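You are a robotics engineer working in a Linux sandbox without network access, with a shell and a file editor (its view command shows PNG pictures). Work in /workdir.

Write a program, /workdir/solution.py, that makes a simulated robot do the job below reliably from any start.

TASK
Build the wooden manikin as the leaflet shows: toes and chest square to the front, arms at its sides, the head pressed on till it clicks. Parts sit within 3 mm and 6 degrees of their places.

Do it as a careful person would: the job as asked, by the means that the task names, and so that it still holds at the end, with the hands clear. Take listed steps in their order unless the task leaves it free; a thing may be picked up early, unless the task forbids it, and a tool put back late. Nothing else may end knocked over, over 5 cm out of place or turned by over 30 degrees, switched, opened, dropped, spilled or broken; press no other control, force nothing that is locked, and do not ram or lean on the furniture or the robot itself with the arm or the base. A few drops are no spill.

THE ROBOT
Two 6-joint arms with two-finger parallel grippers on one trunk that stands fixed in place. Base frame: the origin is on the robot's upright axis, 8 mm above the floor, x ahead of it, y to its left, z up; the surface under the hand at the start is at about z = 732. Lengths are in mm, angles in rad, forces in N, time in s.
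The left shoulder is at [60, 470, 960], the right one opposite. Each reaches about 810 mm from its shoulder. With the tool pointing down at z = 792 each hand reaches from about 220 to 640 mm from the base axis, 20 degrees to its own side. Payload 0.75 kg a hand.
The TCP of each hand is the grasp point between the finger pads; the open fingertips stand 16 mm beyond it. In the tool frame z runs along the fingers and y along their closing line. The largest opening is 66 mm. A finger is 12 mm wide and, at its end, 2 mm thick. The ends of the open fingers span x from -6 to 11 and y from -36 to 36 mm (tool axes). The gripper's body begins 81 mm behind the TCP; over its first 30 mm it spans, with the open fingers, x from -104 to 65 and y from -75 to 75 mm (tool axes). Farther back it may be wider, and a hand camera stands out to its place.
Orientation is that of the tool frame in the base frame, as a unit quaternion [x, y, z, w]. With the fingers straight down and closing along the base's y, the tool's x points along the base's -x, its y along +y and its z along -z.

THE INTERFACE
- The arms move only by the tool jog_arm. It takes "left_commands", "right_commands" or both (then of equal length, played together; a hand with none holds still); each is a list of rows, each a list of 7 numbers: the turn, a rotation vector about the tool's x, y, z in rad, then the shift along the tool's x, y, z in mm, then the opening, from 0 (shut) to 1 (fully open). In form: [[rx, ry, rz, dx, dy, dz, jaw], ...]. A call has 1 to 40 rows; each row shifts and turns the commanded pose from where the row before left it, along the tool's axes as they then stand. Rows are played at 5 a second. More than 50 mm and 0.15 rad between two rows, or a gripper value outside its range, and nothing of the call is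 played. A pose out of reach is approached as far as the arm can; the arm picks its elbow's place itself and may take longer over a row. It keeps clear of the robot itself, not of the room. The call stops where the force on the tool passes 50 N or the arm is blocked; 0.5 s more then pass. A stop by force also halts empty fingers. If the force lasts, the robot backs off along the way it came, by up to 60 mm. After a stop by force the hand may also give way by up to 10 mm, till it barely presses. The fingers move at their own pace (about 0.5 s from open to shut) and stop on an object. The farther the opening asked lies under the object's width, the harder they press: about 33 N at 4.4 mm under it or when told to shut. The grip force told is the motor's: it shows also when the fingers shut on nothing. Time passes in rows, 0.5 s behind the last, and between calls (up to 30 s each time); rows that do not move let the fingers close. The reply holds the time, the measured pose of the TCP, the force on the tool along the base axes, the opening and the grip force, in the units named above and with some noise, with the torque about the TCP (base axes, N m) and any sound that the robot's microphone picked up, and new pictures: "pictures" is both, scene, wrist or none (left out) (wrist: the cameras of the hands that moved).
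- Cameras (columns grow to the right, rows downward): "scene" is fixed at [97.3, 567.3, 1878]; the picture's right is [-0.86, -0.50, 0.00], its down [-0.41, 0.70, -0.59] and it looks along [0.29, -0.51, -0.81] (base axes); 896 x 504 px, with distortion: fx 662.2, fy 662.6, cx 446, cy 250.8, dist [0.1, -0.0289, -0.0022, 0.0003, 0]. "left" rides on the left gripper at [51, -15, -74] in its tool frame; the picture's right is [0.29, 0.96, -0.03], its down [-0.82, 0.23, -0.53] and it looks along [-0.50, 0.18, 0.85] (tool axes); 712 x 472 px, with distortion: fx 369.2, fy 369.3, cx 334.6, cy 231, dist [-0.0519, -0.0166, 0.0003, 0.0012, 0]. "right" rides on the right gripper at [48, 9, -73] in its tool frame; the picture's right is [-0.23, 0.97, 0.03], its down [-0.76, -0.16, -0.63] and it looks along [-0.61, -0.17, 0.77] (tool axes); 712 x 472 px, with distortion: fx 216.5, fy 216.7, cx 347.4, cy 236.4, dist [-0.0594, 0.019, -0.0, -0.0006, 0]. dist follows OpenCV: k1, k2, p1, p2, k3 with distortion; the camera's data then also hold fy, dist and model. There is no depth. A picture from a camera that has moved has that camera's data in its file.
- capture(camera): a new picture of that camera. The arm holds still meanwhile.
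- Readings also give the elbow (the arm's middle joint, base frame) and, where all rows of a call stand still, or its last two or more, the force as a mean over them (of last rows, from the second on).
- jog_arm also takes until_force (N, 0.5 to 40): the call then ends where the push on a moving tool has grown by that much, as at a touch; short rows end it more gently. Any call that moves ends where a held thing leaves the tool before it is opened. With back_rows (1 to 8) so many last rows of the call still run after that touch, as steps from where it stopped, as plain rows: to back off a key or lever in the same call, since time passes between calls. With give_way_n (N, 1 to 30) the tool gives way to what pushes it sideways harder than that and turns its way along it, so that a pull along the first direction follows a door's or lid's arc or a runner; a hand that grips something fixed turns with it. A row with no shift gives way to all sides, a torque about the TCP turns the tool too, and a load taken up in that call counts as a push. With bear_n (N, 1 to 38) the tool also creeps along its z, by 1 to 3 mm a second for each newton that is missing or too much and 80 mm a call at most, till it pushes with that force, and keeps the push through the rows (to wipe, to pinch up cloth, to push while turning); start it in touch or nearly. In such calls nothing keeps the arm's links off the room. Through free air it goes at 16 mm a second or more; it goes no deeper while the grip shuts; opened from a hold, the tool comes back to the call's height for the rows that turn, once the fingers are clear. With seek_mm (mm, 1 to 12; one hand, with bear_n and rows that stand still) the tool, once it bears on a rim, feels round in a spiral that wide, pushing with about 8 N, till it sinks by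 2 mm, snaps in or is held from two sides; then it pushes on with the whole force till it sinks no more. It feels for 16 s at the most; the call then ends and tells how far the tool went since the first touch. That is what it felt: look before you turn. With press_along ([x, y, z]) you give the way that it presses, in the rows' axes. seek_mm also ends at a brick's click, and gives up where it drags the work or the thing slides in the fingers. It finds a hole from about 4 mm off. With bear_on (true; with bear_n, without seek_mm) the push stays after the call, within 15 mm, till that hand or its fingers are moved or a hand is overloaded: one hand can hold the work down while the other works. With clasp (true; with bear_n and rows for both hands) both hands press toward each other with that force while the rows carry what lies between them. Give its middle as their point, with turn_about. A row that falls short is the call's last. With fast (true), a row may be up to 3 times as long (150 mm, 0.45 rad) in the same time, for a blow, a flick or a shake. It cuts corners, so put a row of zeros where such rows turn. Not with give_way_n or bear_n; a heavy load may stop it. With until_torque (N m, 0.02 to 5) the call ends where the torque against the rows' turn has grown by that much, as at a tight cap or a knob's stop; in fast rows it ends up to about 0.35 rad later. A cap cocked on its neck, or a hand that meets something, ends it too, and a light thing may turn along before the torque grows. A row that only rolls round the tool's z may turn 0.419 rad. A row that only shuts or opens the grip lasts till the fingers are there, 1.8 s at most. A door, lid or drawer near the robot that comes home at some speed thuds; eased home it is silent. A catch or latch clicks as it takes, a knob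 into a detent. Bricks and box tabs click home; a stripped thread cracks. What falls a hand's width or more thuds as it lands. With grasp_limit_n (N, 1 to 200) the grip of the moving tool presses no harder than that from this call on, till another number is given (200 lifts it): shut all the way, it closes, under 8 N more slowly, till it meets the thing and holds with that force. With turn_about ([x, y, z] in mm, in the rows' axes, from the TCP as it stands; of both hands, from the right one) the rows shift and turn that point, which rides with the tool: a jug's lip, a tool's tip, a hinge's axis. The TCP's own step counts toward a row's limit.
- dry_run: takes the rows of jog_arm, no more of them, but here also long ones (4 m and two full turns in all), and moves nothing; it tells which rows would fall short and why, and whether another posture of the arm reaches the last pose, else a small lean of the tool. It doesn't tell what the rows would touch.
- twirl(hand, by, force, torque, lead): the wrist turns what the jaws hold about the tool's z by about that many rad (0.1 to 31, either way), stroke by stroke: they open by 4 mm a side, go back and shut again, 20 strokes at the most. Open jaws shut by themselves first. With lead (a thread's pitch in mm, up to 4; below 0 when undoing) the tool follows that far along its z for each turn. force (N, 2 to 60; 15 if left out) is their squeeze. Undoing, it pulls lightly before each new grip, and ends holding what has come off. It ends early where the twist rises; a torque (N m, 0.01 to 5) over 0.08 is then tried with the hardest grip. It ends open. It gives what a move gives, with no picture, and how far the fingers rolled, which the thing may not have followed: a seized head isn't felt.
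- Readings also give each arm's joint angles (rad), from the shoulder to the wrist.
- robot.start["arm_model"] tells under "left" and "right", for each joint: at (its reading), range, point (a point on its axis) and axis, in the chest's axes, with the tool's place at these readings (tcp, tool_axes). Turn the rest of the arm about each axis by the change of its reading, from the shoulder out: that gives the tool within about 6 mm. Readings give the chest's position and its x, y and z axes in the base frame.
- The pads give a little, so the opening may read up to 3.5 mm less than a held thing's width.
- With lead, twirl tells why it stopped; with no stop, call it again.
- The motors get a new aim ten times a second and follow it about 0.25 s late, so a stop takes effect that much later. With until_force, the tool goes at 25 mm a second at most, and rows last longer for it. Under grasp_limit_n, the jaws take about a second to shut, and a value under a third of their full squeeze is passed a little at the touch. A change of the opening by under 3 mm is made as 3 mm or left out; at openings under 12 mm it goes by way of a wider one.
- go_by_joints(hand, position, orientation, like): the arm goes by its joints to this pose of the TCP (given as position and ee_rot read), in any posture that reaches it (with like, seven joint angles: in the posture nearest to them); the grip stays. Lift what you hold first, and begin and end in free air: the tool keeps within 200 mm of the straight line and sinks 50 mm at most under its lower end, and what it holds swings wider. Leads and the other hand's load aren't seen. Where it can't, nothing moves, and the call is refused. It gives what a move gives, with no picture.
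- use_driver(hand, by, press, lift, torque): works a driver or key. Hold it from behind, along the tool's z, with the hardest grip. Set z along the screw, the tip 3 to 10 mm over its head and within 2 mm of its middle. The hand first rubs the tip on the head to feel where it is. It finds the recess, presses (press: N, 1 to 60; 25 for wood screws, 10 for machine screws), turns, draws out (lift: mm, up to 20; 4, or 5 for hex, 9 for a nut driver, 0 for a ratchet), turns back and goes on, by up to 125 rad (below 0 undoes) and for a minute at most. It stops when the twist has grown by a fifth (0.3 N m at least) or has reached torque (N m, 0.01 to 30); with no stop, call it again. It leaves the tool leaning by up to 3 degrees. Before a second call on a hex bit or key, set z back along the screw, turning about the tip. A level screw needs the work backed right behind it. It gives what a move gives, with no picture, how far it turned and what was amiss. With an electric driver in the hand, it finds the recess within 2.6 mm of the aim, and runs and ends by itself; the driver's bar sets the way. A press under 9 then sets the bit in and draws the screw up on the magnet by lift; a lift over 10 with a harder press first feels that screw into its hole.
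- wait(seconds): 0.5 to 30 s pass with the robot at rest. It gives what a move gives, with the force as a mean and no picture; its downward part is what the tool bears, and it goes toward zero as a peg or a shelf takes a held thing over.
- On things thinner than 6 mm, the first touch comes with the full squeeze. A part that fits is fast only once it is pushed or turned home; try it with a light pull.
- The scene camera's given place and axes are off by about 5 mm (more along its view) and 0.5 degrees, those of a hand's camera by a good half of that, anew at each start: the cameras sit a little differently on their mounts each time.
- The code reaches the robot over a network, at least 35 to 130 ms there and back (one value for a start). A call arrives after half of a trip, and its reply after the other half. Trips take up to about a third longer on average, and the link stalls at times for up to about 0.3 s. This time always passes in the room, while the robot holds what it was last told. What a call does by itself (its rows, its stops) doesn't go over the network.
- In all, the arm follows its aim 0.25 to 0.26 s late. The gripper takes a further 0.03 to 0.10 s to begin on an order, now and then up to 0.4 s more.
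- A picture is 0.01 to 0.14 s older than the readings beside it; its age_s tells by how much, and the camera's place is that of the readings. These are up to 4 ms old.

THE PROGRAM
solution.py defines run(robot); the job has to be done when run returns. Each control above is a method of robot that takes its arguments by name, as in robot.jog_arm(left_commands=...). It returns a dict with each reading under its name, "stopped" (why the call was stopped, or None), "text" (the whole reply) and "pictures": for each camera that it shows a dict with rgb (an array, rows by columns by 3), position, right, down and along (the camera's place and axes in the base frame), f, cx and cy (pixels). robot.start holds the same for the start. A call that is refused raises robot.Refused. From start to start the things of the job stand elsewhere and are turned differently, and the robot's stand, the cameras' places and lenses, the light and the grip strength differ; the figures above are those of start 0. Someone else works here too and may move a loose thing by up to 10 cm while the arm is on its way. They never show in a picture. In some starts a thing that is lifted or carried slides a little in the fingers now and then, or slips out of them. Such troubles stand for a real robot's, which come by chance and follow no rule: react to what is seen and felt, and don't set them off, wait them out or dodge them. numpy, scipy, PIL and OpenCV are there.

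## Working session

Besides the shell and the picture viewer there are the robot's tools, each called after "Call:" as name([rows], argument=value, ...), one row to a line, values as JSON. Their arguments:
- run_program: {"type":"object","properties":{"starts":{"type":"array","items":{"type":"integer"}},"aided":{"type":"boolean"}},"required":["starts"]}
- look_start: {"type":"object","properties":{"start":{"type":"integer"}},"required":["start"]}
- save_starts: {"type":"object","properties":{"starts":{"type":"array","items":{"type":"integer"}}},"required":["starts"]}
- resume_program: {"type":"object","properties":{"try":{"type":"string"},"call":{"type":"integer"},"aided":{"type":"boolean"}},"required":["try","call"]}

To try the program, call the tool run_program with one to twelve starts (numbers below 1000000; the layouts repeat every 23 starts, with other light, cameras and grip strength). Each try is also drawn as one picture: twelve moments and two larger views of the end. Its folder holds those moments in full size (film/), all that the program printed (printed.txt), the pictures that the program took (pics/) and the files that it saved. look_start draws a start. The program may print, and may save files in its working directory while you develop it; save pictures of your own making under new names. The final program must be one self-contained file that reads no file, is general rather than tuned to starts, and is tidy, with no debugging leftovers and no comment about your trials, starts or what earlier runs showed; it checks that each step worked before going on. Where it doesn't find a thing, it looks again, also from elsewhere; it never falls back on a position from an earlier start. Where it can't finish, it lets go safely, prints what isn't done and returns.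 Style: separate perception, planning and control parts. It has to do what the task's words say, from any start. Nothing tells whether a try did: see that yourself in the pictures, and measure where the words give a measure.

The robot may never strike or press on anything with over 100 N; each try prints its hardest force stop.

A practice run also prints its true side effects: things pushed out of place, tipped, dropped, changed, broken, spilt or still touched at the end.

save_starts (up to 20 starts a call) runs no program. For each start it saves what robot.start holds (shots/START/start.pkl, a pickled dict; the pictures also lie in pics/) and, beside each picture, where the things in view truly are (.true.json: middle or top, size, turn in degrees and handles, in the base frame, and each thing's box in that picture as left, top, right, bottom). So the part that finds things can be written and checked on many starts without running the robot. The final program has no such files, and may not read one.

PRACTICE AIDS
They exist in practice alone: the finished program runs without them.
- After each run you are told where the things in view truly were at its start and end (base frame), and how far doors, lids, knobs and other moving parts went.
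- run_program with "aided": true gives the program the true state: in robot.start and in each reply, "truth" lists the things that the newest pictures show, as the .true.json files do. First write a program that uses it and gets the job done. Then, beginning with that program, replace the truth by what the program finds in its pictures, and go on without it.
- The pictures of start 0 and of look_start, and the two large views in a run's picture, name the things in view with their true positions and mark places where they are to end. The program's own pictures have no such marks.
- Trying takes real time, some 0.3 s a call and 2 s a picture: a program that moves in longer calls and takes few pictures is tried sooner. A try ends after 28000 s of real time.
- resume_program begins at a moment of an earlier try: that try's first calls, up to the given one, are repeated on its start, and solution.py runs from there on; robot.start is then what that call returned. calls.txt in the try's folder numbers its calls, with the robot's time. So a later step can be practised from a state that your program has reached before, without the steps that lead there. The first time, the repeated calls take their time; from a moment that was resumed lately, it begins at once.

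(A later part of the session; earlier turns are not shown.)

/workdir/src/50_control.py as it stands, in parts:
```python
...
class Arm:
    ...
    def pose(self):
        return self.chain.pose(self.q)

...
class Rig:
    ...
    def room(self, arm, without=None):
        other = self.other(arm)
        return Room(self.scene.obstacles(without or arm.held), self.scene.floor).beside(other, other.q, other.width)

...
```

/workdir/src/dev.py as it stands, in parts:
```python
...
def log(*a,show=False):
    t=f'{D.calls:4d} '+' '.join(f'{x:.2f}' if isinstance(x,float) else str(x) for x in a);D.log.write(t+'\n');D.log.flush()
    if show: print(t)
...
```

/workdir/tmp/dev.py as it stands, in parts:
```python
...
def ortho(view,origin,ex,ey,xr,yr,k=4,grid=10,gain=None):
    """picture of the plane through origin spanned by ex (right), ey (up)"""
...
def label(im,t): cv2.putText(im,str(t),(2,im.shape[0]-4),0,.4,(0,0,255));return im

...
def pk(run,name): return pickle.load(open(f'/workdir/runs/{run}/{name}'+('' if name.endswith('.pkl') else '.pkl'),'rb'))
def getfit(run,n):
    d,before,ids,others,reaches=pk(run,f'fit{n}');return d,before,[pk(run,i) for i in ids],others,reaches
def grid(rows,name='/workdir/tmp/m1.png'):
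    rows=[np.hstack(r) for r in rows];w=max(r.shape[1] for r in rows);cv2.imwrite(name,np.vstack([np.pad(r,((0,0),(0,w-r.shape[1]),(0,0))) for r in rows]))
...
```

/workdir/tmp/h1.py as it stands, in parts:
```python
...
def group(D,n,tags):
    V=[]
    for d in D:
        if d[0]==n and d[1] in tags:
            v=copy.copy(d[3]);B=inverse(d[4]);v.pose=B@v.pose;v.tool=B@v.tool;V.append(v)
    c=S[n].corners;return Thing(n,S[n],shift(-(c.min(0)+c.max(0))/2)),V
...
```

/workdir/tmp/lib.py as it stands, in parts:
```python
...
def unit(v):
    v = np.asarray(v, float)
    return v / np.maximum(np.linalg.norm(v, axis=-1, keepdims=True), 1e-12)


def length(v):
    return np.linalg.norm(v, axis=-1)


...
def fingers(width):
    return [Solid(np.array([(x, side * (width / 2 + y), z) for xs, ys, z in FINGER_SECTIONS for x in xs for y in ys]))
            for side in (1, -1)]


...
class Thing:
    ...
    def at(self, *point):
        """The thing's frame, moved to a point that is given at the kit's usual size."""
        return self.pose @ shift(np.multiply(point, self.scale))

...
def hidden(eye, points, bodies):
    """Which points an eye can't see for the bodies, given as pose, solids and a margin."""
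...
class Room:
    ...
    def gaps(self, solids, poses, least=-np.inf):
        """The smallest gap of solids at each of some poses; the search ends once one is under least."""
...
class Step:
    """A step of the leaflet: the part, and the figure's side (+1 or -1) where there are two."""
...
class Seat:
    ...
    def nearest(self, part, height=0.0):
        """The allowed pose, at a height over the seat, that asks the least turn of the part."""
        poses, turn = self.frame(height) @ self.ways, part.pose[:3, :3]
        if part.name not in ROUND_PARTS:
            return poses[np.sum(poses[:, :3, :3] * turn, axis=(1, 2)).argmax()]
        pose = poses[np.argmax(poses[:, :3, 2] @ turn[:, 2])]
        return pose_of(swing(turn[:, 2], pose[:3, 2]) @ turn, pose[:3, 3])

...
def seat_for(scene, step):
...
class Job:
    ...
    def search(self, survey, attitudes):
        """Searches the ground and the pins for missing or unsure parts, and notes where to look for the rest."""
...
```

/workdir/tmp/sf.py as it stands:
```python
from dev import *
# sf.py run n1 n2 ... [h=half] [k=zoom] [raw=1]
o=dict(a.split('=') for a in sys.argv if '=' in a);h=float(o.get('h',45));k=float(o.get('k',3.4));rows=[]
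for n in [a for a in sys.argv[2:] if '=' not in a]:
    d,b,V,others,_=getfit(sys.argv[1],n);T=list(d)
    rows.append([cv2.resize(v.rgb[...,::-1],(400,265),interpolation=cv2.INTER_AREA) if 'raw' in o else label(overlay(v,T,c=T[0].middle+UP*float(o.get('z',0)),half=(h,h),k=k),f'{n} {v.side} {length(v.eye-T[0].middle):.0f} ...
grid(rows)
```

View /workdir/tmp/m1.png

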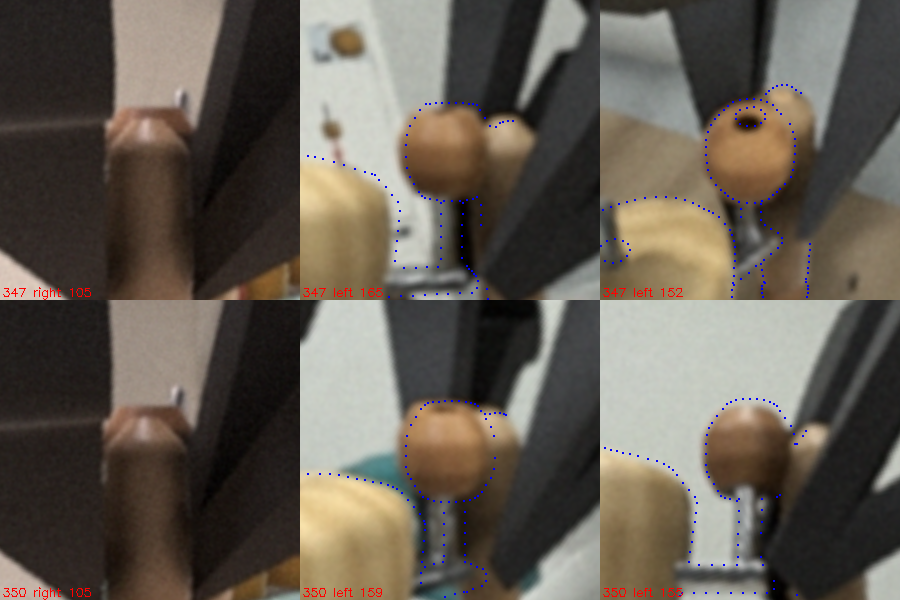

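```bash
cd /workdir/tmp; python3 sf.py 060_start253 335 341 350 357 h=50 k=4 z=-10; awk '$1>=776 && $1<=900' ../runs/060_start253/log.txt | grep -v '  fit' | cut -c1-200
```

```text
 776  lowered False h13.2 a0.6 turn0.2 tilt0.7 [-3.  -3.6  4.9]
 776 TROUBLE the arm does not go onto its pin deliver put thread
 794  measured h28.7 a1.4 turn-2.3 tilt1.0 rise 16.93
 795  aimed h19.6 a0.4 turn-0.2 tilt0.3
 799  lowered False h13.6 a1.0 turn-0.2 tilt0.4 [-0.5 -2.3  6.7]
 809  measured h13.3 a0.4 turn2.3 tilt0.3 rise 16.93
 811  lowered False h13.2 a0.2 turn-0.0 tilt0.4 [-1.1 -1.7  5.2]
 821  measured h13.4 a0.6 turn1.3 tilt0.5 rise 16.93
 823  lowered False h13.4 a0.4 turn-0.1 tilt0.4 [0.2 0.2 4.8]
 833  measured h13.0 a0.4 turn0.4 tilt0.3 rise 16.93
 835  lowered False h12.5 a1.2 turn-0.2 tilt0.5 [ 1.8 -0.4  8.2]
 845  measured h11.5 a0.2 turn-1.1 tilt0.8 rise 16.93
 847  lowered False h11.4 a1.2 turn-0.0 tilt0.7 [1.1 0.2 6.7]
 858  measured h12.5 a0.8 turn1.8 tilt0.4 rise 16.93
 860  lowered False h12.7 a1.1 turn0.1 tilt0.7 [-0.3 -0.6  3.4]
 870  measured h12.1 a0.5 turn-0.3 tilt0.8 rise 16.93
 873  lowered True h2.8 a0.7 turn0.3 tilt0.5 [0.5 0.6 1.2]
 876  lowered True h0.7 a0.4 turn0.1 tilt0.1 [1.3 1.2 2. ]
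 888 PLACED arm 1 h1.0 a1.5 turn0.3 tilt5.0 3115s 
 888 CHECKPOINT 1617.80 3115s cpu 151s
 891 GRASP arm right cost 10.2 w15.1 at [ 557. -271.  866.] dir [-0.07 -0.16 -0.98] -> Step(name='arm', side=-1)
```

View /workdir/tmp/m1.png

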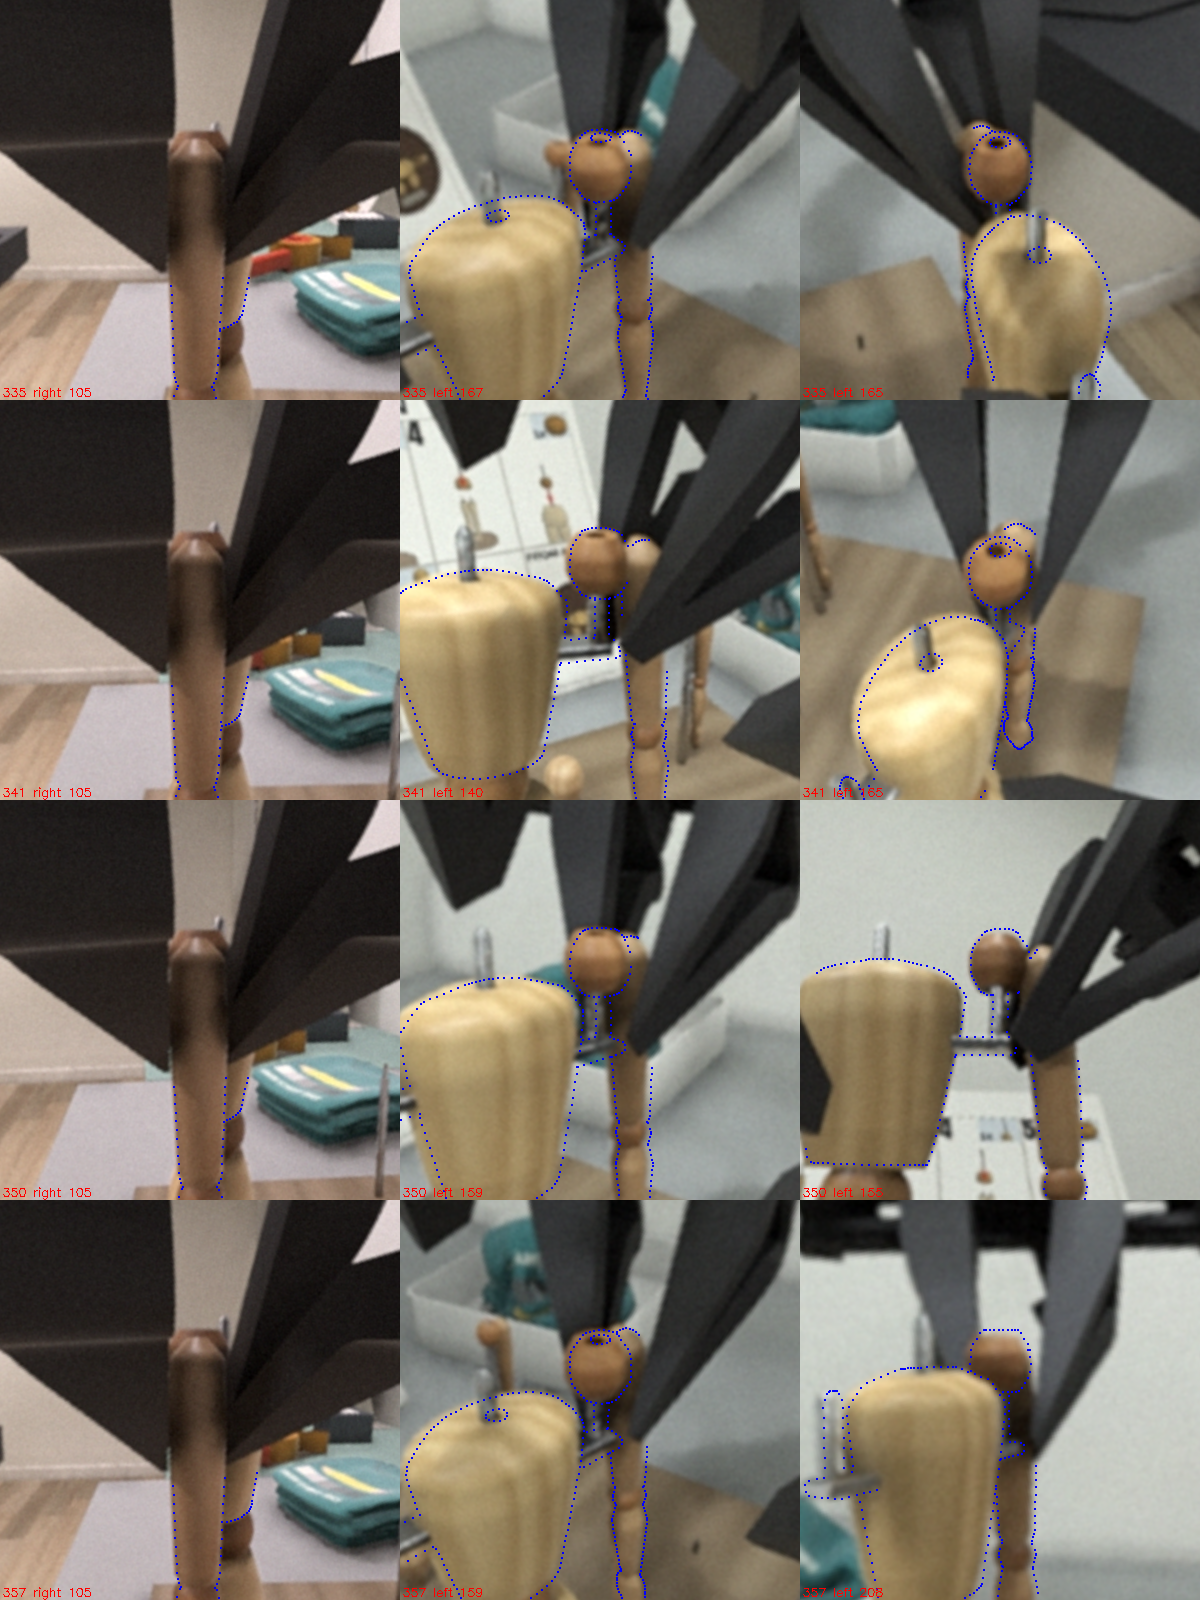

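```bash
cd /workdir; cat src/42_grips.py
```

```text
# ======================================================================================
# Planning: grips and seats
# ======================================================================================

PLAY = 10.0                     # how much wider than a part the fingers open
WIDE = 36.0                     # a wider grip lies along an oval part, which then tends to twist out of it
ROUGH = 6.0                     # how far off a place that was seen from afar may be
CROWN, CROWN_GAP = 42.0, 5.0    # the height at which fingers bear on the head, and how far over it they come in
ASTRIDE = 12.5                  # how far they are open then
NO_WAY_YET = 80.0               # the cost of the rest of a way that is not known yet
APPROACH, HOVER = 45.0, 22.0    # the straight ways along the fingers and over a seat or its pin

# Where each thing may be pinched: the point, the headings from which the hand may come, and how
# much less this pinch is liked.
ALONG_X, ALONG_Y, ALL_ROUND = full_turn(2), full_turn(2) + np.pi / 2, full_turn(24)
PINCHES = {
    "plinth": [((0, 0, 70), ALONG_Y, 0), ((0, 0, 121), ALONG_Y, 0)],
    "shin": [((0, 0, 40), ALL_ROUND, 0), ((0, 0, 49), ALL_ROUND, 1.5), ((0, 0, 30), ALL_ROUND, 1.5), ((0, -20, 4), ALL_ROUND, 5)],
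    "thigh": [((0, 0, 46), ALL_ROUND, 0), ((0, 0, 33), ALL_ROUND, 1.5), ((0, 0, 52), ALL_ROUND + np.pi / 24, 3)],
    "hip": [((0, 0, 10), ALONG_X, 0), ((0, 0, 10), ALL_ROUND, 1.5), ((0, 0, 17), ALL_ROUND, 3), ((0, 0, 50), full_turn(12), 12)],
    "waist": [((0, 0, 8.5), ALL_ROUND, 0)],
    "chest": [((0, 0, 38), ALL_ROUND, 0), ((0, 0, 13), ALL_ROUND, 4)],
    "arm": [((12.6, 0, -7), ALL_ROUND, 0), ((0, 0, 7.25), ALL_ROUND, 3), ((13.6, 0, -22), ALL_ROUND, 2), ((16.1, 0, -57), ALL_ROUND, 3)],
    "head": [((0, 0, 30), ALL_ROUND, 0)],
}


@dataclass(frozen=True)
class Step:
    """A step of the leaflet: the part, and the figure's side (+1 or -1) where there are two."""
    name: str
    side: int = 0


HIP, CHEST, HEAD = Step("hip"), Step("chest"), Step("head")
STEPS = [Step("shin", 1), Step("shin", -1), Step("thigh", 1), Step("thigh", -1), HIP, Step("waist"), CHEST,
         Step("arm", 1), Step("arm", -1), HEAD]


@dataclass
class Seat:
    """A place for a thing: a point of its owner, over which the owner's pin rises so far.

    The ways are the attitudes that the thing may have there, against the heading of the front.
    """
    owner: Thing
    point: tuple
    ways: np.ndarray
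    front: Thing
    rise: float = 0.0
    step: Step = None

    @property
    def halt(self):
        """The height down to which a part slides freely."""
        return 9.0 if self.step == HEAD else 4.0

    def frame(self, height=0.0):
        return shift(apply(self.owner.at(*self.point), UP * height)) @ spin(heading(self.front.pose))

    def perches(self, name, count):
        """Poses, so many all round, in which a part of that name may sit on the pin."""
        if name in ROUND_PARTS:
            return np.array([self.frame(height) for height in (0, 4, 8)])
        return self.frame() @ spin(full_turn(count)) @ (HANGING if name == "arm" else np.eye(4))

    def nearest(self, part, height=0.0):
        """The allowed pose, at a height over the seat, that asks the least turn of the part."""
        poses, turn = self.frame(height) @ self.ways, part.pose[:3, :3]
        if part.name not in ROUND_PARTS:
            return poses[np.sum(poses[:, :3, :3] * turn, axis=(1, 2)).argmax()]
        pose = poses[np.argmax(poses[:, :3, 2] @ turn[:, 2])]
        return pose_of(swing(turn[:, 2], pose[:3, 2]) @ turn, pose[:3, 3])

    def offset(self, part):
        """How far a part is over the seat and beside its pin, and how far it is turned and tilted."""
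        height = part.pose[2, 3] - self.nearest(part)[2, 3]
        twist = twist_between(self.nearest(part, height), part.pose)
        return Offset(height, length(twist[3:]), twist[2], length(twist[:2]))

    def holds(self, part, play=2.5):
        """Whether the seat's pin is in the part's bore, as far as a measurement with that play tells."""
        offset = self.offset(part)
        depth = self.rise - offset.height
        return 5.5 - play < depth < self.rise + 1.5 + play and offset.aside < max(play, min(0.4 * depth, 4.5)) and abs(part.pose[2, 2]) > 0.95


Offset = namedtuple("Offset", "height aside turn tilt")


def seat_for(scene, step):
    legs, trunk = ("plinth", "shin", "thigh", "hip"), ("hip", "waist", "chest", "head")
    if step.name in legs:
        owner, x, top = scene.plinth, step.side * LEG_SPREAD, ROD_TOP
        z = sum(HEIGHT[name] for name in legs[:legs.index(step.name)])
    elif step.name in trunk:
        owner, x, top = scene.built[HIP], 0, SPINE_TOP
        z = sum(HEIGHT[name] for name in trunk[:trunk.index(step.name)])
    else:
        owner, z, top = scene.built[CHEST], SHOULDER_SEAT, SHOULDER_TOP
        x = step.side * SHOULDER_SPREAD * np.sign(owner.pose[:3, 0] @ scene.plinth.pose[:3, 0])
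    turns = {"shin": [0], "arm": [np.arccos(step.side)], "hip": ALONG_X, "chest": ALONG_X}.get(step.name, ALL_ROUND)
    return Seat(owner, (x, 0, z), spin(turns), scene.plinth, (top - z) * owner.scale, step)


def open_seats(scene):
    """The seats that the leaflet fills next."""
    steps = [step for step in STEPS if step not in scene.built]
    return [seat_for(scene, step) for step in steps if step.name == steps[0].name]


def post_seats(scene):
    board = scene.board
    return [Seat(board, (*post, POST_SEAT), spin(ALL_ROUND), board, (POST_TOP - POST_SEAT) * board.scale) for post in POSTS]


def lowered(arm):
    """The attitude of a held part as it is, lowered till it or a finger meets the plane z = 0."""
    lowest = min(apply(arm.pose, solid.corners)[:, 2].min() for solid in arm.front)
    return pose_of(arm.held.pose[:3, :3], UP * (arm.held.pose[2, 3] - lowest))


def waiting_seats(scene, part, attitudes, chance):
    """Free places on the board and its posts, near the robot, where a part can wait for a new grip."""
    board, taken, rated = scene.board, cKDTree(scene.obstacles(without=part)[:, :2]), []
    corners = thinned(part.shape.skin, 8.0)
    for attitude in itertools.islice(itertools.cycle(attitudes), 2000):
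        seat = Seat(board, (*chance.uniform(-1, 1, 2) * BOARD[:2], BOARD[2]), spin(chance.uniform(0, 2 * np.pi, 1)) @ attitude, board)
        points = apply(seat.frame() @ seat.ways[0], corners)
        gap = taken.query(points[:, :2])[0].min()
        if gap > 10:
            rated.append((0.1 * points[:, 0].mean() - min(gap, 30), seat))
    posts = [seat for seat in post_seats(scene) if part.name == "arm"
             and not any(seat.holds(other, ROUGH) for other in scene.loose if other is not part)]
    return ([replace(seat, ways=way[None]) for seat in posts for way in seat.ways]
            + [seat for _, seat in sorted(rated, key=first)[:80]])


def depth_on_board(board, points):
    return (np.multiply(BOARD[:2], board.scale) - np.abs(apply(inverse(board.pose), points)[..., :2])).min(axis=-1)


def plinth_seat(scene):
    """A spot near the plinth where it stands level and well inside the board's edge."""
    board, plinth = scene.board, scene.plinth
    spots = map_points(2.0, 0, (-46, 47), (-46, 47)).reshape(-1, 3)
    spots = spots[length(spots) < 43] + [*plinth.pose[:2, 3], board.at(0, 0, BOARD[2])[2, 3]]
    obstacles = scene.obstacles(without=plinth)
    obstacles = obstacles[np.abs(obstacles[:, 2] - spots[0, 2] - 20) < 17]
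    gap = cKDTree(obstacles[:, :2]).query(spots[:, :2])[0] - 62 * plinth.scale
    cost = 30 / depth_on_board(board, spots).clip(0.1, 50) + 15 / gap.clip(0.1, 25) + 0.005 * length(spots - plinth.pose[:3, 3])
    return Seat(board, apply(inverse(board.pose), spots[cost.argmin()]) / board.scale,
                spin([heading(plinth.pose) - heading(board.pose)]), board)


def stands_firm(scene, margin):
    """Whether the plinth is level, with its middle inside the board's edge by the margin or as far as can be."""
    now, best = depth_on_board(scene.board, np.array([scene.plinth.pose, plinth_seat(scene).frame()])[:, :3, 3])
    return angle_between(scene.plinth.pose[:3, 2], UP) < 2 * DEG and now > min(margin, 0.6 * best)


Grips = namedtuple("Grips", "holds widths costs")


@functools.lru_cache(maxsize=None)
def grips_for(name, scale):
    """The ways to hold a thing: tool poses in its frame, widths and costs.

    A grip counts if both fingers first meet the thing near the pinch, about opposite each other.
    """
    found, skin = [], np.concatenate([solid.skin(1.2) for solid in kit_shape(name, scale).solids])
    widest, depths, axes = (18, (5, 12.5), SPLAY) if name == "arm" else (50, (10.5,) if name == "head" else (5, 11), np.eye(4))
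    rolls = np.add.outer(ALONG_X, [0, -0.3, 0.3] if name == "head" else [0]).ravel()
    for point, headings, cost in PINCHES[name]:
        for azimuth, pitch, roll, depth in itertools.product(headings, np.arange(-70, 91, 10) * DEG, rolls, depths):
            hold = shift(np.multiply(point, scale)) @ axes @ pointing(azimuth, pitch, roll) @ shift([-4, 0, -depth])
            points = apply(inverse(hold), skin)
            between = points[between_fingers(points)]
            low, high = between[:, 1].min(), between[:, 1].max()
            touches = np.array([between[np.abs(between[:, 1] - y) < 0.25].mean(axis=0) for y in (low, high)])
            slant = angle_between(touches[1] - touches[0], [0, 1, 0])
            if length(touches[:, ::2] - [4, depth]).max() < 11 and slant < 0.5 and points[:, 2].min() > -65 and high - low < widest * scale:
                found.append((hold @ shift([0, (low + high) / 2, 0]), high - low,
                              cost + 0.15 * (depth - 5) + 60 * slant ** 2 + 8 * abs(wrap(roll, np.pi)) + 1.3 * max((high - low) / scale - WIDE, 0)))
    return Grips(*map(np.array, zip(*found)))


def cheapest(bounds, cost_of):
    """The least cost and its index, asking only for those costs that their lower bounds leave open."""
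    best = np.inf, 0
    for index in np.argsort(bounds):
        if not bounds[index] < best[0]:
            break
        best = min(best, (cost_of(index), index))
    return best


def crowding(seat, tools):
    """The cost of fingers that, setting the head on its seat, rise into the way of a hand on its crown."""
    edges, _, back = FINGER_SECTIONS[1]
    rise = np.max([tools[:, 2] @ (x, 0, back, 1) for x in edges], axis=0) - seat.frame(CROWN * seat.owner.scale)[2, 3]
    return np.where(rise < 8, 1.2 * np.maximum(rise + 4, 0), np.inf)


class Station:
    """Rates how well an arm can take or leave a thing in one of some poses, with each grip.

    The empty hand moves along its fingers there, and the full one straight up or down.
    """
    least_gap, joint_margin = 0.7, 0.035

    def __init__(self, arm, room, grips, poses, lift, seat=None):
        self.arm, self.room, self.grips, self.lift, self.seat, self.known = arm, room, grips, lift, seat, {}
        self.tools = poses @ grips.holds[:, None]
        self.strains = np.full(self.tools.shape[:2], np.inf)
        corners = np.concatenate([solid.corners for solid in fingers(10) + hand_back(arm.mount)])
        self.unrated = (self.tools[..., 2, :3] @ corners.T).min(axis=-1) + self.tools[..., 2, 3] > room.floor(poses[0, :3, 3]) - 11

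    def bounds(self, wanted):
        """The least strain with each of the wanted grips."""
        fresh = self.unrated & wanted[:, None]
        paths = self.paths(self.tools[fresh])
        smooth = np.abs(np.diff(paths, axis=1)).max(axis=(1, 2)) < 0.4
        strains = strain(self.arm, paths, self.joint_margin) + 0.3 * np.fmax(self.arm.chain.load(paths) - 6.5, 0) ** 2
        if self.seat and self.seat.step == HEAD:
            strains += crowding(self.seat, self.tools[fresh])[:, None]
        self.strains[fresh], self.unrated[fresh] = np.where(smooth, strains.max(axis=1), np.inf), False
        return self.strains.min(axis=1)

    def paths(self, tools):
        lifts = shift(np.linspace(0 * UP, self.lift * UP, 2 + int(self.lift / 30)))
        return self.arm.chain.solve(np.concatenate([tools[:, None] @ shift(np.outer([1, 0.6, 0.3], -UP * APPROACH)),
                                                    lifts @ tools[:, None]], axis=1))

    def tightness(self, tool, width):
        key = (*tool[:3, :3].round(2).ravel(), *tool[:3, 3].round(), round(width))
            gap = self.room.arm_gaps(self.arm, self.paths(tool[None])[0], fingers(round(width + PLAY)), self.least_gap).min()
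            self.known[key] = np.inf if gap < self.least_gap else max(12 / (1 + gap) - 1, 0)

    def best(self, grip):
        """The cost and the tool's pose for a grip."""
        tools, strains, width = self.tools[grip], self.strains[grip], self.grips.widths[grip]
        cost, way = cheapest(strains, lambda way: strains[way] + self.tightness(tools[way], width))
        return cost, tools[way]

    def choice(self):
        """A mixed choice of good grips, with their costs."""
        costs = self.grips.costs
        order = costs + self.bounds(costs < np.inf) + np.random.default_rng(0).uniform(0, 25, len(costs))
        rated = ((grip, costs[grip] + self.best(grip)[0]) for grip in np.argsort(order)[:np.isfinite(order).sum()])
        return dict(itertools.islice((entry for entry in rated if entry[1] < np.inf), 24))

    def cost_with(self, other, grip):
        cost = self.best(grip)[0]
        return cost + other.best(grip)[0] if cost < np.inf else cost

    def move(self, part, grip, cost, seat):
        return Move(cost, part, self.arm, inverse(part.pose) @ self.tools[grip, 0], self.grips.widths[grip], self.lift, seat)


def seat_stations(rooms, grips, seats):
    return [Station(arm, room, grips, seat.frame() @ seat.ways, seat.rise + HOVER, seat) for seat in seats for arm, room in rooms.items()]


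@dataclass
class Move:
    """A way for an arm to take a thing, lift it and bring it to a seat."""
    cost: float
    part: Thing
    arm: "Arm"
    hold: np.ndarray
    width: float
    lift: float
    seat: Seat


def best_move(part, sources, targets):
    moves = []
    for source, target in itertools.product(sources, targets):
        if source.arm is target.arm:
            costs = source.grips.costs
            bounds = costs + source.bounds(costs < np.inf)
            cost, grip = cheapest(bounds + target.bounds(bounds < np.inf), lambda grip: costs[grip] + source.cost_with(target, grip))
            moves.append(source.move(part, grip, cost, target.seat))
    return min(moves, key=lambda move: move.cost, default=sources[0].move(part, 0, np.inf, None))


def lift_for(part):
    return 35.0 if part.name == "arm" else 25.0


def part_stations(rooms, part, lift):
    """Stations for taking a part where it is, at which grips like those that failed cost more."""
    if part.name in ROUND_PARTS:
        part.pose = part.pose @ spin(np.arctan2(-part.pose[2, 1], -part.pose[2, 0]))
    holds, widths, costs = grips_for(part.name, part.scale)
    costs = costs + sum(6 * np.exp(-2 * np.sum((part.pose @ holds - tool)[:, :3, :3] ** 2, axis=(1, 2))) for tool in part.missed)
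    return [Station(arm, room, Grips(holds, widths, costs), part.pose[None], lift) for arm, room in rooms.items()]


def plan_meeting(room, giver, hold, width, targets, gap):
    """The cost and the posture at which an arm best offers its part to the other arm, with a gap between the hands."""
    count, chance = 1500, np.random.default_rng(0)
    tools = pose_of(Rotation.random(count, chance).as_matrix(), chance.uniform([300, -150, 1000], [500, 150, 1150], (count, 3)))
    postures = giver.chain.solve(tools)
    easy = np.flatnonzero(strain(giver, postures) < 3)
    easy = easy[room.arm_gaps(giver, postures[easy], [block((-90, 90), (-90, 90), (-80, 90))]) > 25]
    best = np.inf, None
    for target in targets:
        for grip, cost in target.choice.items() if target.arm is not giver else ():
            taker = Station(target.arm, room, Grips(*(column[[grip]] for column in target.grips)), tools[easy] @ inverse(hold), 0.0)
            taker.bounds(np.array([True]))
            costs = cost + taker.strains[0] + strain(giver, postures[easy])
            way = costs.argmin()
            if costs[way] < best[0]:
                taker.room, taker.least_gap = room.beside(giver, postures[easy[way]], width), gap
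                cost = costs[way] + 3 * taker.tightness(taker.tools[0, way], taker.grips.widths[0])
                best = min(best, (cost, postures[easy[way]]), key=first)
    return best


def cost_onward(part, seat, rooms, targets):
    """The cost of the move from a waiting place to one of the targets."""
    left_alone = replace(seat, ways=seat.ways @ HANGING) if seat.rise else seat
    return best_move(part, seat_stations(rooms, targets[0].grips, [left_alone]), targets).cost


def plan_move(scene, part, seats, rooms, chance):
    """The first move that brings a part towards one of the seats, with the cost of the whole way.

    Where no grip suits both ends well, the part is to be handed over (the move then has no seat),
    or put down where it can be gripped anew, which is liked less each time.
    """
    grips = grips_for(part.name, part.scale)
    sources, targets = part_stations(rooms, part, lift_for(part)), seat_stations(rooms, grips, seats)
    best = best_move(part, sources, targets)
    if best.cost < 14 or part is scene.plinth:
        return best
    room = Room(scene.obstacles(without=part), scene.floor)
    for source in sources:
        for grip, cost in list(source.choice.items())[:12]:
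            if cost + 6 < best.cost:
                cost += 4 + plan_meeting(room, source.arm, grips.holds[grip], grips.widths[grip], targets, 4.0)[0]
                best = min(best, source.move(part, grip, cost, None), key=lambda one: one.cost)
    for seat in waiting_seats(scene, part, resting_poses(part.name, part.scale), chance):
        move = best_move(part, sources, seat_stations(rooms, grips, [seat]))
        move.cost += (4 if seat.ways[0, 2, 2] > 0.98 else 9) + min(part.fetched, 4) * chance.uniform(3, 8)
        if move.cost + 2 < best.cost:
            move.cost += min(cost_onward(part, seat, rooms, targets), NO_WAY_YET + seat.rise)
            best = min(best, move, key=lambda one: one.cost)
    return best


def stepping_stones(scene, part, seats, rooms, chance):
    """Waiting places from which one move brings a part to one of the seats."""
    targets = seat_stations(rooms, grips_for(part.name, part.scale), seats)
    rated = [(cost_onward(part, seat, rooms, targets), seat)
             for seat in waiting_seats(scene, part, resting_poses(part.name, part.scale), chance)]
    return [seat for cost, seat in sorted(rated, key=first)[:6] if cost < np.inf]


def plan_odd_grip(part, rooms, chance):
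    """A grip somewhat askew of the usual ones, only to get a part out of a tight corner."""
    holds, widths, costs = (np.repeat(column, 12, axis=0) for column in grips_for(part.name, part.scale))
    turns = chance.normal(0, 0.15, (len(holds), 3))
    skew = length(turns[:, ::2])
    grips = Grips(holds @ shift(PAD) @ pose_of(Rotation.from_rotvec(turns).as_matrix()) @ shift(-PAD), widths + 8 * skew, costs + 60 * skew ** 2)
    stations = [Station(arm, room, grips, part.pose[None], lift_for(part)) for arm, room in rooms.items()]
    return best_move(part, stations, stations)


def plan_clearing(scene, part, rooms, away_from, chance):
    """A move that takes a part out of the way to another one."""
    seats = [seat for seat in waiting_seats(scene, part, resting_poses(part.name, part.scale), chance)
             if length(seat.frame()[:3, 3] - away_from.middle) > 180]
    return best_move(part, part_stations(rooms, part, lift_for(part)), seat_stations(rooms, grips_for(part.name, part.scale), seats))


def plan_turn(part, seat, rooms):
    """A grip with which a part that is on its pin can be set straight."""
    grips, goal = grips_for(part.name, part.scale), seat.nearest(part)[None]
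    return best_move(part, part_stations(rooms, part, 2.0), [Station(arm, room, grips, goal, 2.0, seat) for arm, room in rooms.items()])


def plan_twist(part, rooms):
    """A steep pinch on a hanging arm's ball that spares its limb, with the tool's axis through the ball."""
    ball, *limb = part.shape.solids
    aside, pitch, roll = combinations_of(np.arange(-7, 8, 7) * DEG, np.arange(70, 106, 7) * DEG, ALONG_X)
    holds = shift(ball.middle) @ pose_of(about(0, aside)) @ pointing(np.pi, pitch, roll) @ shift([-1, 0, -10])
    skin = np.concatenate([solid.skin(1.2) for solid in limb])
    holds = holds[[np.abs(points[between_fingers(points), 1]).max(initial=0) < 6.8 * part.scale for points in apply(inverse(holds), skin)]]
    wide, shut = ([Station(arm, room, Grips(holds, np.full(len(holds), width), 20 * (1 + holds[:, 2, 2])), part.pose[None], 0.0)
                   for arm, room in rooms.items()] for width in 14.7 * part.scale - np.array([0, PLAY]))
    return best_move(part, wide, shut)


def plan_press(scene, head, arms):
    """A pose in which the ends or the sides of a free hand's fingers lie level, just over the head's crown.

    A hand that holds the head sinks with it, while all else comes nearer.
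    """
    ledges = [(90 * DEG, 0, (4, 0, 15.5)), (22 * DEG, np.pi, (-5, 0, 7)), (13.5 * DEG, 0, (11.5, 0, 7))]
    holds = np.concatenate([pointing(full_turn(48), pitch, roll) @ shift(np.negative(point)) for pitch, roll, point in ledges])
    room, crown = Room(scene.obstacles(without=head) + 11 * UP, scene.floor), head.at(0, 0, CROWN)[:3, 3]
    rooms = {arm: room.beside(other, other.q, other.width - PLAY) for arm, other in (arms, arms[::-1]) if not arm.held}
    wide, narrow = ([Station(arm, rooms[arm], Grips(holds, np.full(len(holds), width - PLAY), np.zeros(len(holds))), shift([crown + UP * gap]), 0.0)
                     for arm in rooms] for width, gap in ((45.0, CROWN_GAP), (ASTRIDE, 0.0)))
    return best_move(head, wide, narrow)


def plan_delivery(arm, room, seats):
    """The seat that suits the grip which an arm has on its part best, and the tool's pose there."""
    grips = Grips((inverse(arm.held.pose) @ arm.pose)[None], [arm.width], None)
    options = []
    for station in seat_stations({arm: room}, grips, seats):
        station.least_gap, station.joint_margin = -0.6, 0.01
        station.bounds(np.array([True]))
        options.append((*station.best(0), station.seat))
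    cost, tool, seat = min(options, key=first, default=(np.inf, None, None))
    return (seat, tool) if cost < np.inf else None
```

```bash
cd /workdir; cat tmp/dev.py; sed -n '/^def fingers/,/^def hand_back/p' src/20_shapes.py; grep -n "PAD\b" src/2*.py src/00*.py | head
```

```text
import os;os.environ["OPENBLAS_NUM_THREADS"]="1"
import sys,pickle,time,glob,os; sys.path.insert(0,'/workdir/tmp')
from lib import *
import lib
from plot import plot,mont
np.set_printoptions(precision=2,suppress=True,linewidth=170)
def load(name):
    def conv(o):
        if isinstance(o,list): return [conv(a) for a in o]
        if isinstance(o,dict):
            if '__c' in o:
                v=object.__new__(getattr(lib,o['__c']));v.__dict__.update({k:conv(a) for k,a in o.items()})
                if o['__c']=='Chain' and 'foot' not in o: v.foot=np.eye(4)
                if o['__c']=='View': v.other_hand=[(P,fingers(round(w))+PALM,1.5) for P,w in o.get('oh',[])]
                return v
            return {k:conv(v) for k,v in o.items()}
        return o
    return conv(pickle.load(open(name,'rb')))
def ortho(view,origin,ex,ey,xr,yr,k=4,grid=10,gain=None):
    """picture of the plane through origin spanned by ex (right), ey (up)"""
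    X,Y=np.meshgrid(np.arange(xr[0],xr[1],1/k),np.arange(yr[1],yr[0],-1/k))
    px=view.project(origin+X[...,None]*ex+Y[...,None]*ey).astype(np.float32)
    im=cv2.remap(view.rgb[...,::-1].copy(),px[...,0],px[...,1],cv2.INTER_CUBIC)
    if gain: im=(255*(im/255.)**gain).astype(np.uint8)
    if grid:
        o=im.copy()
        for x in np.arange(np.ceil(xr[0]/grid),xr[1]/grid)*grid:
            cv2.line(o,(int((x-xr[0])*k),0),(int((x-xr[0])*k),9999),(255,255,0) if x else (0,0,255))
            if x%(2*grid)==0: cv2.putText(im,f'{x:g}',(int((x-xr[0])*k)+1,10),0,.33,(255,0,0))
        for y in np.arange(np.ceil(yr[0]/grid),yr[1]/grid)*grid:
            cv2.line(o,(0,int((yr[1]-y)*k)),(9999,int((yr[1]-y)*k)),(255,255,0) if y else (0,0,255))
            if y%(2*grid)==0: cv2.putText(im,f'{y:g}',(1,int((yr[1]-y)*k)-1),0,.33,(255,0,0))
        im=cv2.addWeighted(im,.75,o,.25,0)
    return im
def facing(v,c,half=(35,35),k=4,grid=10,up=UP,gain=None):
    a=unit(c-v.eye);ex=unit(np.cross(a,up));return ortho(v,c,ex,np.cross(ex,a),(-half[0],half[0]),(-half[1],half[1]),k,grid,gain)
def label(im,t): cv2.putText(im,str(t),(2,im.shape[0]-4),0,.4,(0,0,255));return im

def overlay(v,ths,c=None,half=(35,35),k=5,up=UP,gain=None,hide=True):
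    c=ths[0].middle if c is None else c
    a=unit(c-v.eye);ex=unit(np.cross(a,up));ey=np.cross(ex,a)
    im=ortho(v,c,ex,ey,(-half[0],half[0]),(-half[1],half[1]),k,0,gain)
    for t in ths:
        p,o=t.shape.outline(apply(inverse(t.pose),v.eye));p=apply(t.pose,p)
        h=hidden(v.eye,p+.7*unit(v.eye-p),v.hands+[(u.pose,u.shape.solids,0) for u in ths if u is not t]) if hide else np.zeros(len(p),bool)
        r=p-v.eye;p=v.eye+r*((c-v.eye)@a/(r@a))[:,None]-c
        for x,y,hh in zip((p@ex+half[0])*k,(half[1]-p@ey)*k,h):
            if not hh and 0<=y<im.shape[0]-1 and 0<=x<im.shape[1]-1: im[int(y):int(y)+2,int(x):int(x)+2]=(255,0,0)
    return im
SURVEYS={0:'020_start0',2:'022_start2',13:'022_start13',14:'022_start14',15:'022_start15',16:'022_start16',20:'022_start20',133:'021_start133',137:'021_start137'}
def survey(s): return load(f'/workdir/runs/{SURVEYS[s]}/survey.pkl')
def true_things(s,b):
    from truth import things
    TT=things(s%23);T=[t for t in TT if 'board' in t['name']][0];B=b.pose@inverse(shift(np.array(T['centre'])-UP*T['size'][2]/2)@spin(T['yaw']*DEG))
    return [(t['name'].replace('manikin ','').split()[0],apply(B,np.array(t['centre'])),t['yaw'],t['tilt']) for t in TT if 'centre' in t and 'yaw' in t]
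def boxc(t): c=t.shape.corners;return apply(t.pose,(c.min(0)+c.max(0))/2)
cv2.setNumThreads(1)

def _vs(s,d):
    s.__dict__.update(d)
    if 'png' in d: s.rgb=cv2.imdecode(d['png'],1);s.other_hand=[(p,[Solid(c) for c in so],m) for p,so,m in d['oh']]
View.__setstate__=_vs
def pk(run,name): return pickle.load(open(f'/workdir/runs/{run}/{name}'+('' if name.endswith('.pkl') else '.pkl'),'rb'))
def getfit(run,n):
    d,before,ids,others,reaches=pk(run,f'fit{n}');return d,before,[pk(run,i) for i in ids],others,reaches
def grid(rows,name='/workdir/tmp/m1.png'):
    rows=[np.hstack(r) for r in rows];w=max(r.shape[1] for r in rows);cv2.imwrite(name,np.vstack([np.pad(r,((0,0),(0,w-r.shape[1]),(0,0))) for r in rows]))
def trace(run):
    f=open(f'/workdir/runs/{run}/trace.pkl','rb');T=[]
    try:
        while 1: T.append(pickle.load(f))
    except EOFError: return T

def _scs(s,d):
    s.__dict__.update(d)
    if 'fixed' in d and 'leaflet' not in d:
        m=over_board(s.board,s.fixed,3);s.leaflet=s.fixed[~m];s.fittings=apply(inverse(s.board.pose),s.fixed[m])
Scene.__setstate__=_scs
def fingers(width):
    return [Solid(np.array([(x, side * (width / 2 + y), z) for xs, ys, z in FINGER_SECTIONS for x in xs for y in ys]))
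            for side in (1, -1)]


def between_fingers(points):
    """Which points, given in the tool's frame, closing fingers would meet."""
    spans, _, heights = (np.array(column[::-1]) for column in zip(*FINGER_SECTIONS))
    low, high = (np.interp(points[:, 2], heights, edge) for edge in spans.T)
    return (points[:, 0] > low) & (points[:, 0] < high) & (points[:, 2] < heights[-1])


@functools.lru_cache(maxsize=None)
def camera_housing(x, y, z):
    return block((20, x + 16), (y - 14, y + 14), (z - 24, z + 6))


def hand_back(mount):
src/20_shapes.py:134:PAD = np.array([4.0, 0.0, 8.0])      # the point between the fingers at which things are held
```

```bash
cd /workdir/tmp; cat > e60.py <<'E'
from dev import *
import re
ims=[]
for run in ['060_start253','060_start250','060_start249','060_start252','057_start251','056_start247','056_start271']:
    C=[]
    for l in open(f'../runs/{run}/log.txt'):
        m=re.search(r'fit (\d+) locate_on_seat \w+ chest',l)
        if m:
            d,b,V,o,_=getfit(run,m.group(1));ch=list(d)[0]
            for v in V:
                for s in(1,-1):
                    c=ch.at(s*29.5,0,28.5)[:3,3];r=v.eye-c
                    if v.side=='left' and unit(r)[2]>.4 and unit(r)@ch.pose[:3,0]*s>-0.3 and not hidden(v.eye,c[None]+s*2*ch.pose[:3,0],v.hands)[0]:
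                        C.append((length(r)/unit(r)[2],label(ortho(v,c,s*ch.pose[:3,0]*ch.scale,s*ch.pose[:3,1]*ch.scale,(-15,15),(-15,15),8,5),f'{run[-3:]} {length(r):.0f}')))
    ims+=[c[1] for c in sorted(C,key=first)[:3]]
print(len(ims));grid([ims[i:i+5] for i in range(0,len(ims),5)])
E
python3 e60.py; grep -n "FINGER_SECTIONS =" -A3 ../src/20_shapes.py
```

```text
10
135:FINGER_SECTIONS = [((-1.5, 9.5), (0, 2), 15.5), ((-16, 18), (1, 19), -20), ((-23, 28), (1.3, 24), -34),
136-                   ((-28, 29), (2, 26), -48), ((-22, 22), (2, 25), -73)]
137-PALM = [block((-27, 24), (-76, 76), (-100, -72)), block((-115, -30), (-25, 25), (-142, -90)),
138-        block((-38, 20), (-34, 34), (-140, -85)), block((-38, 38), (-38, 38), (-232, -136))]
```

View /workdir/tmp/m1.png

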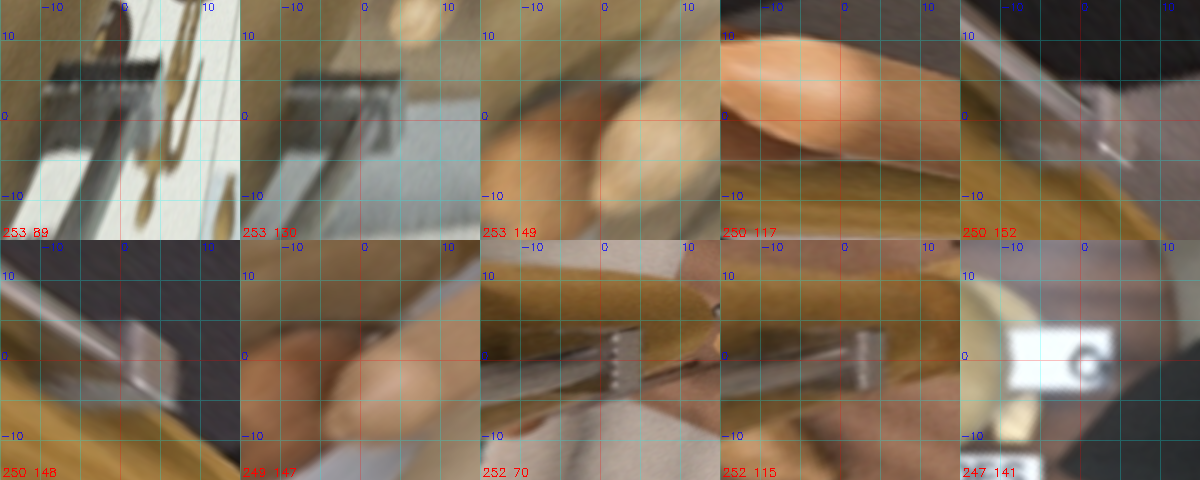

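```bash
cd /workdir/tmp; cat > e61.py <<'E'
from dev import *
j=pk('060_start253','ck674');arm=[a for a in j.rig.arms if a.held][0];sc=j.scene
print(arm.side,arm.hold,arm.width)
seat=seat_for(sc,Step('arm',1));room=j.rig.room(arm)
for h in range(0,24,2):
    T=seat.nearest(arm.held,h)@arm.hold
    print(h,room.gaps(fingers(12),T),room.gaps(fingers(22),T))
E
python3 e61.py; sed -n '/^class Scene/,/^def /p' ../src/3*.py | head -70
```

```text
right [[ 0.67  0.26 -0.69 13.78]
 [ 0.17 -0.97 -0.2   0.09]
 [-0.72  0.02 -0.69 -0.86]
 [ 0.    0.    0.    1.  ]] 11.3
0 [0.04] [4.1]
2 [-0.54] [4.]
4 [-0.63] [3.89]
6 [-0.71] [3.79]
8 [-1.06] [3.27]
10 [-1.09] [2.76]
12 [-0.85] [2.66]
14 [-0.21] [3.56]
16 [1.16] [3.48]
18 [2.54] [3.9]
20 [2.35] [3.91]
22 [2.37] [5.29]
class Scene:
    """What is known to be where."""

    def __init__(self, board, plinth, leaflet):
        self.board, self.plinth, self.leaflet, self.loose, self.built = board, plinth, leaflet, [], {}
        self.clutter, self.cramped = np.zeros((2, 0, 3)), False
        rim = loop([(x * BOARD[0], y * BOARD[1], BOARD[2]) for x, y in ((1, 1), (-1, 1), (-1, -1), (1, -1))], 125)[:, 0]
        pins = KIT["board"][1:] + [solid for places, low, high in ((PEGS, 10, 21), (POSTS, POST_SEAT, POST_TOP))
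                                   for place in places for solid in pin(low, high, *place)]
        self.fittings = np.concatenate([rim] + [solid.skin(3.0) for solid in pins]) * board.scale

    @property
    def figure(self):
        return [self.plinth, *self.built.values()]

    @property
    def things(self):
        return [self.board, *self.figure, *self.loose]

    def floor(self, points):
        return self.board.pose[2, 3] + over_board(self.board, points, 2) * BOARD[2] * self.board.scale

    def obstacles(self, without=None):
        return np.concatenate([self.leaflet, apply(self.board.pose, self.fittings), self.clutter[int(self.cramped)]]
                              + [apply(one.pose, one.shape.skin) for one in self.figure + self.loose if one is not without])

    def build(self, step, part):
        self.built[step], self.loose = part, [one for one in self.loose if one is not part]

    def shift_figure(self, pose):
        move = pose @ inverse(self.plinth.pose)
        for thing in self.figure:
            thing.pose = move @ thing.pose
```

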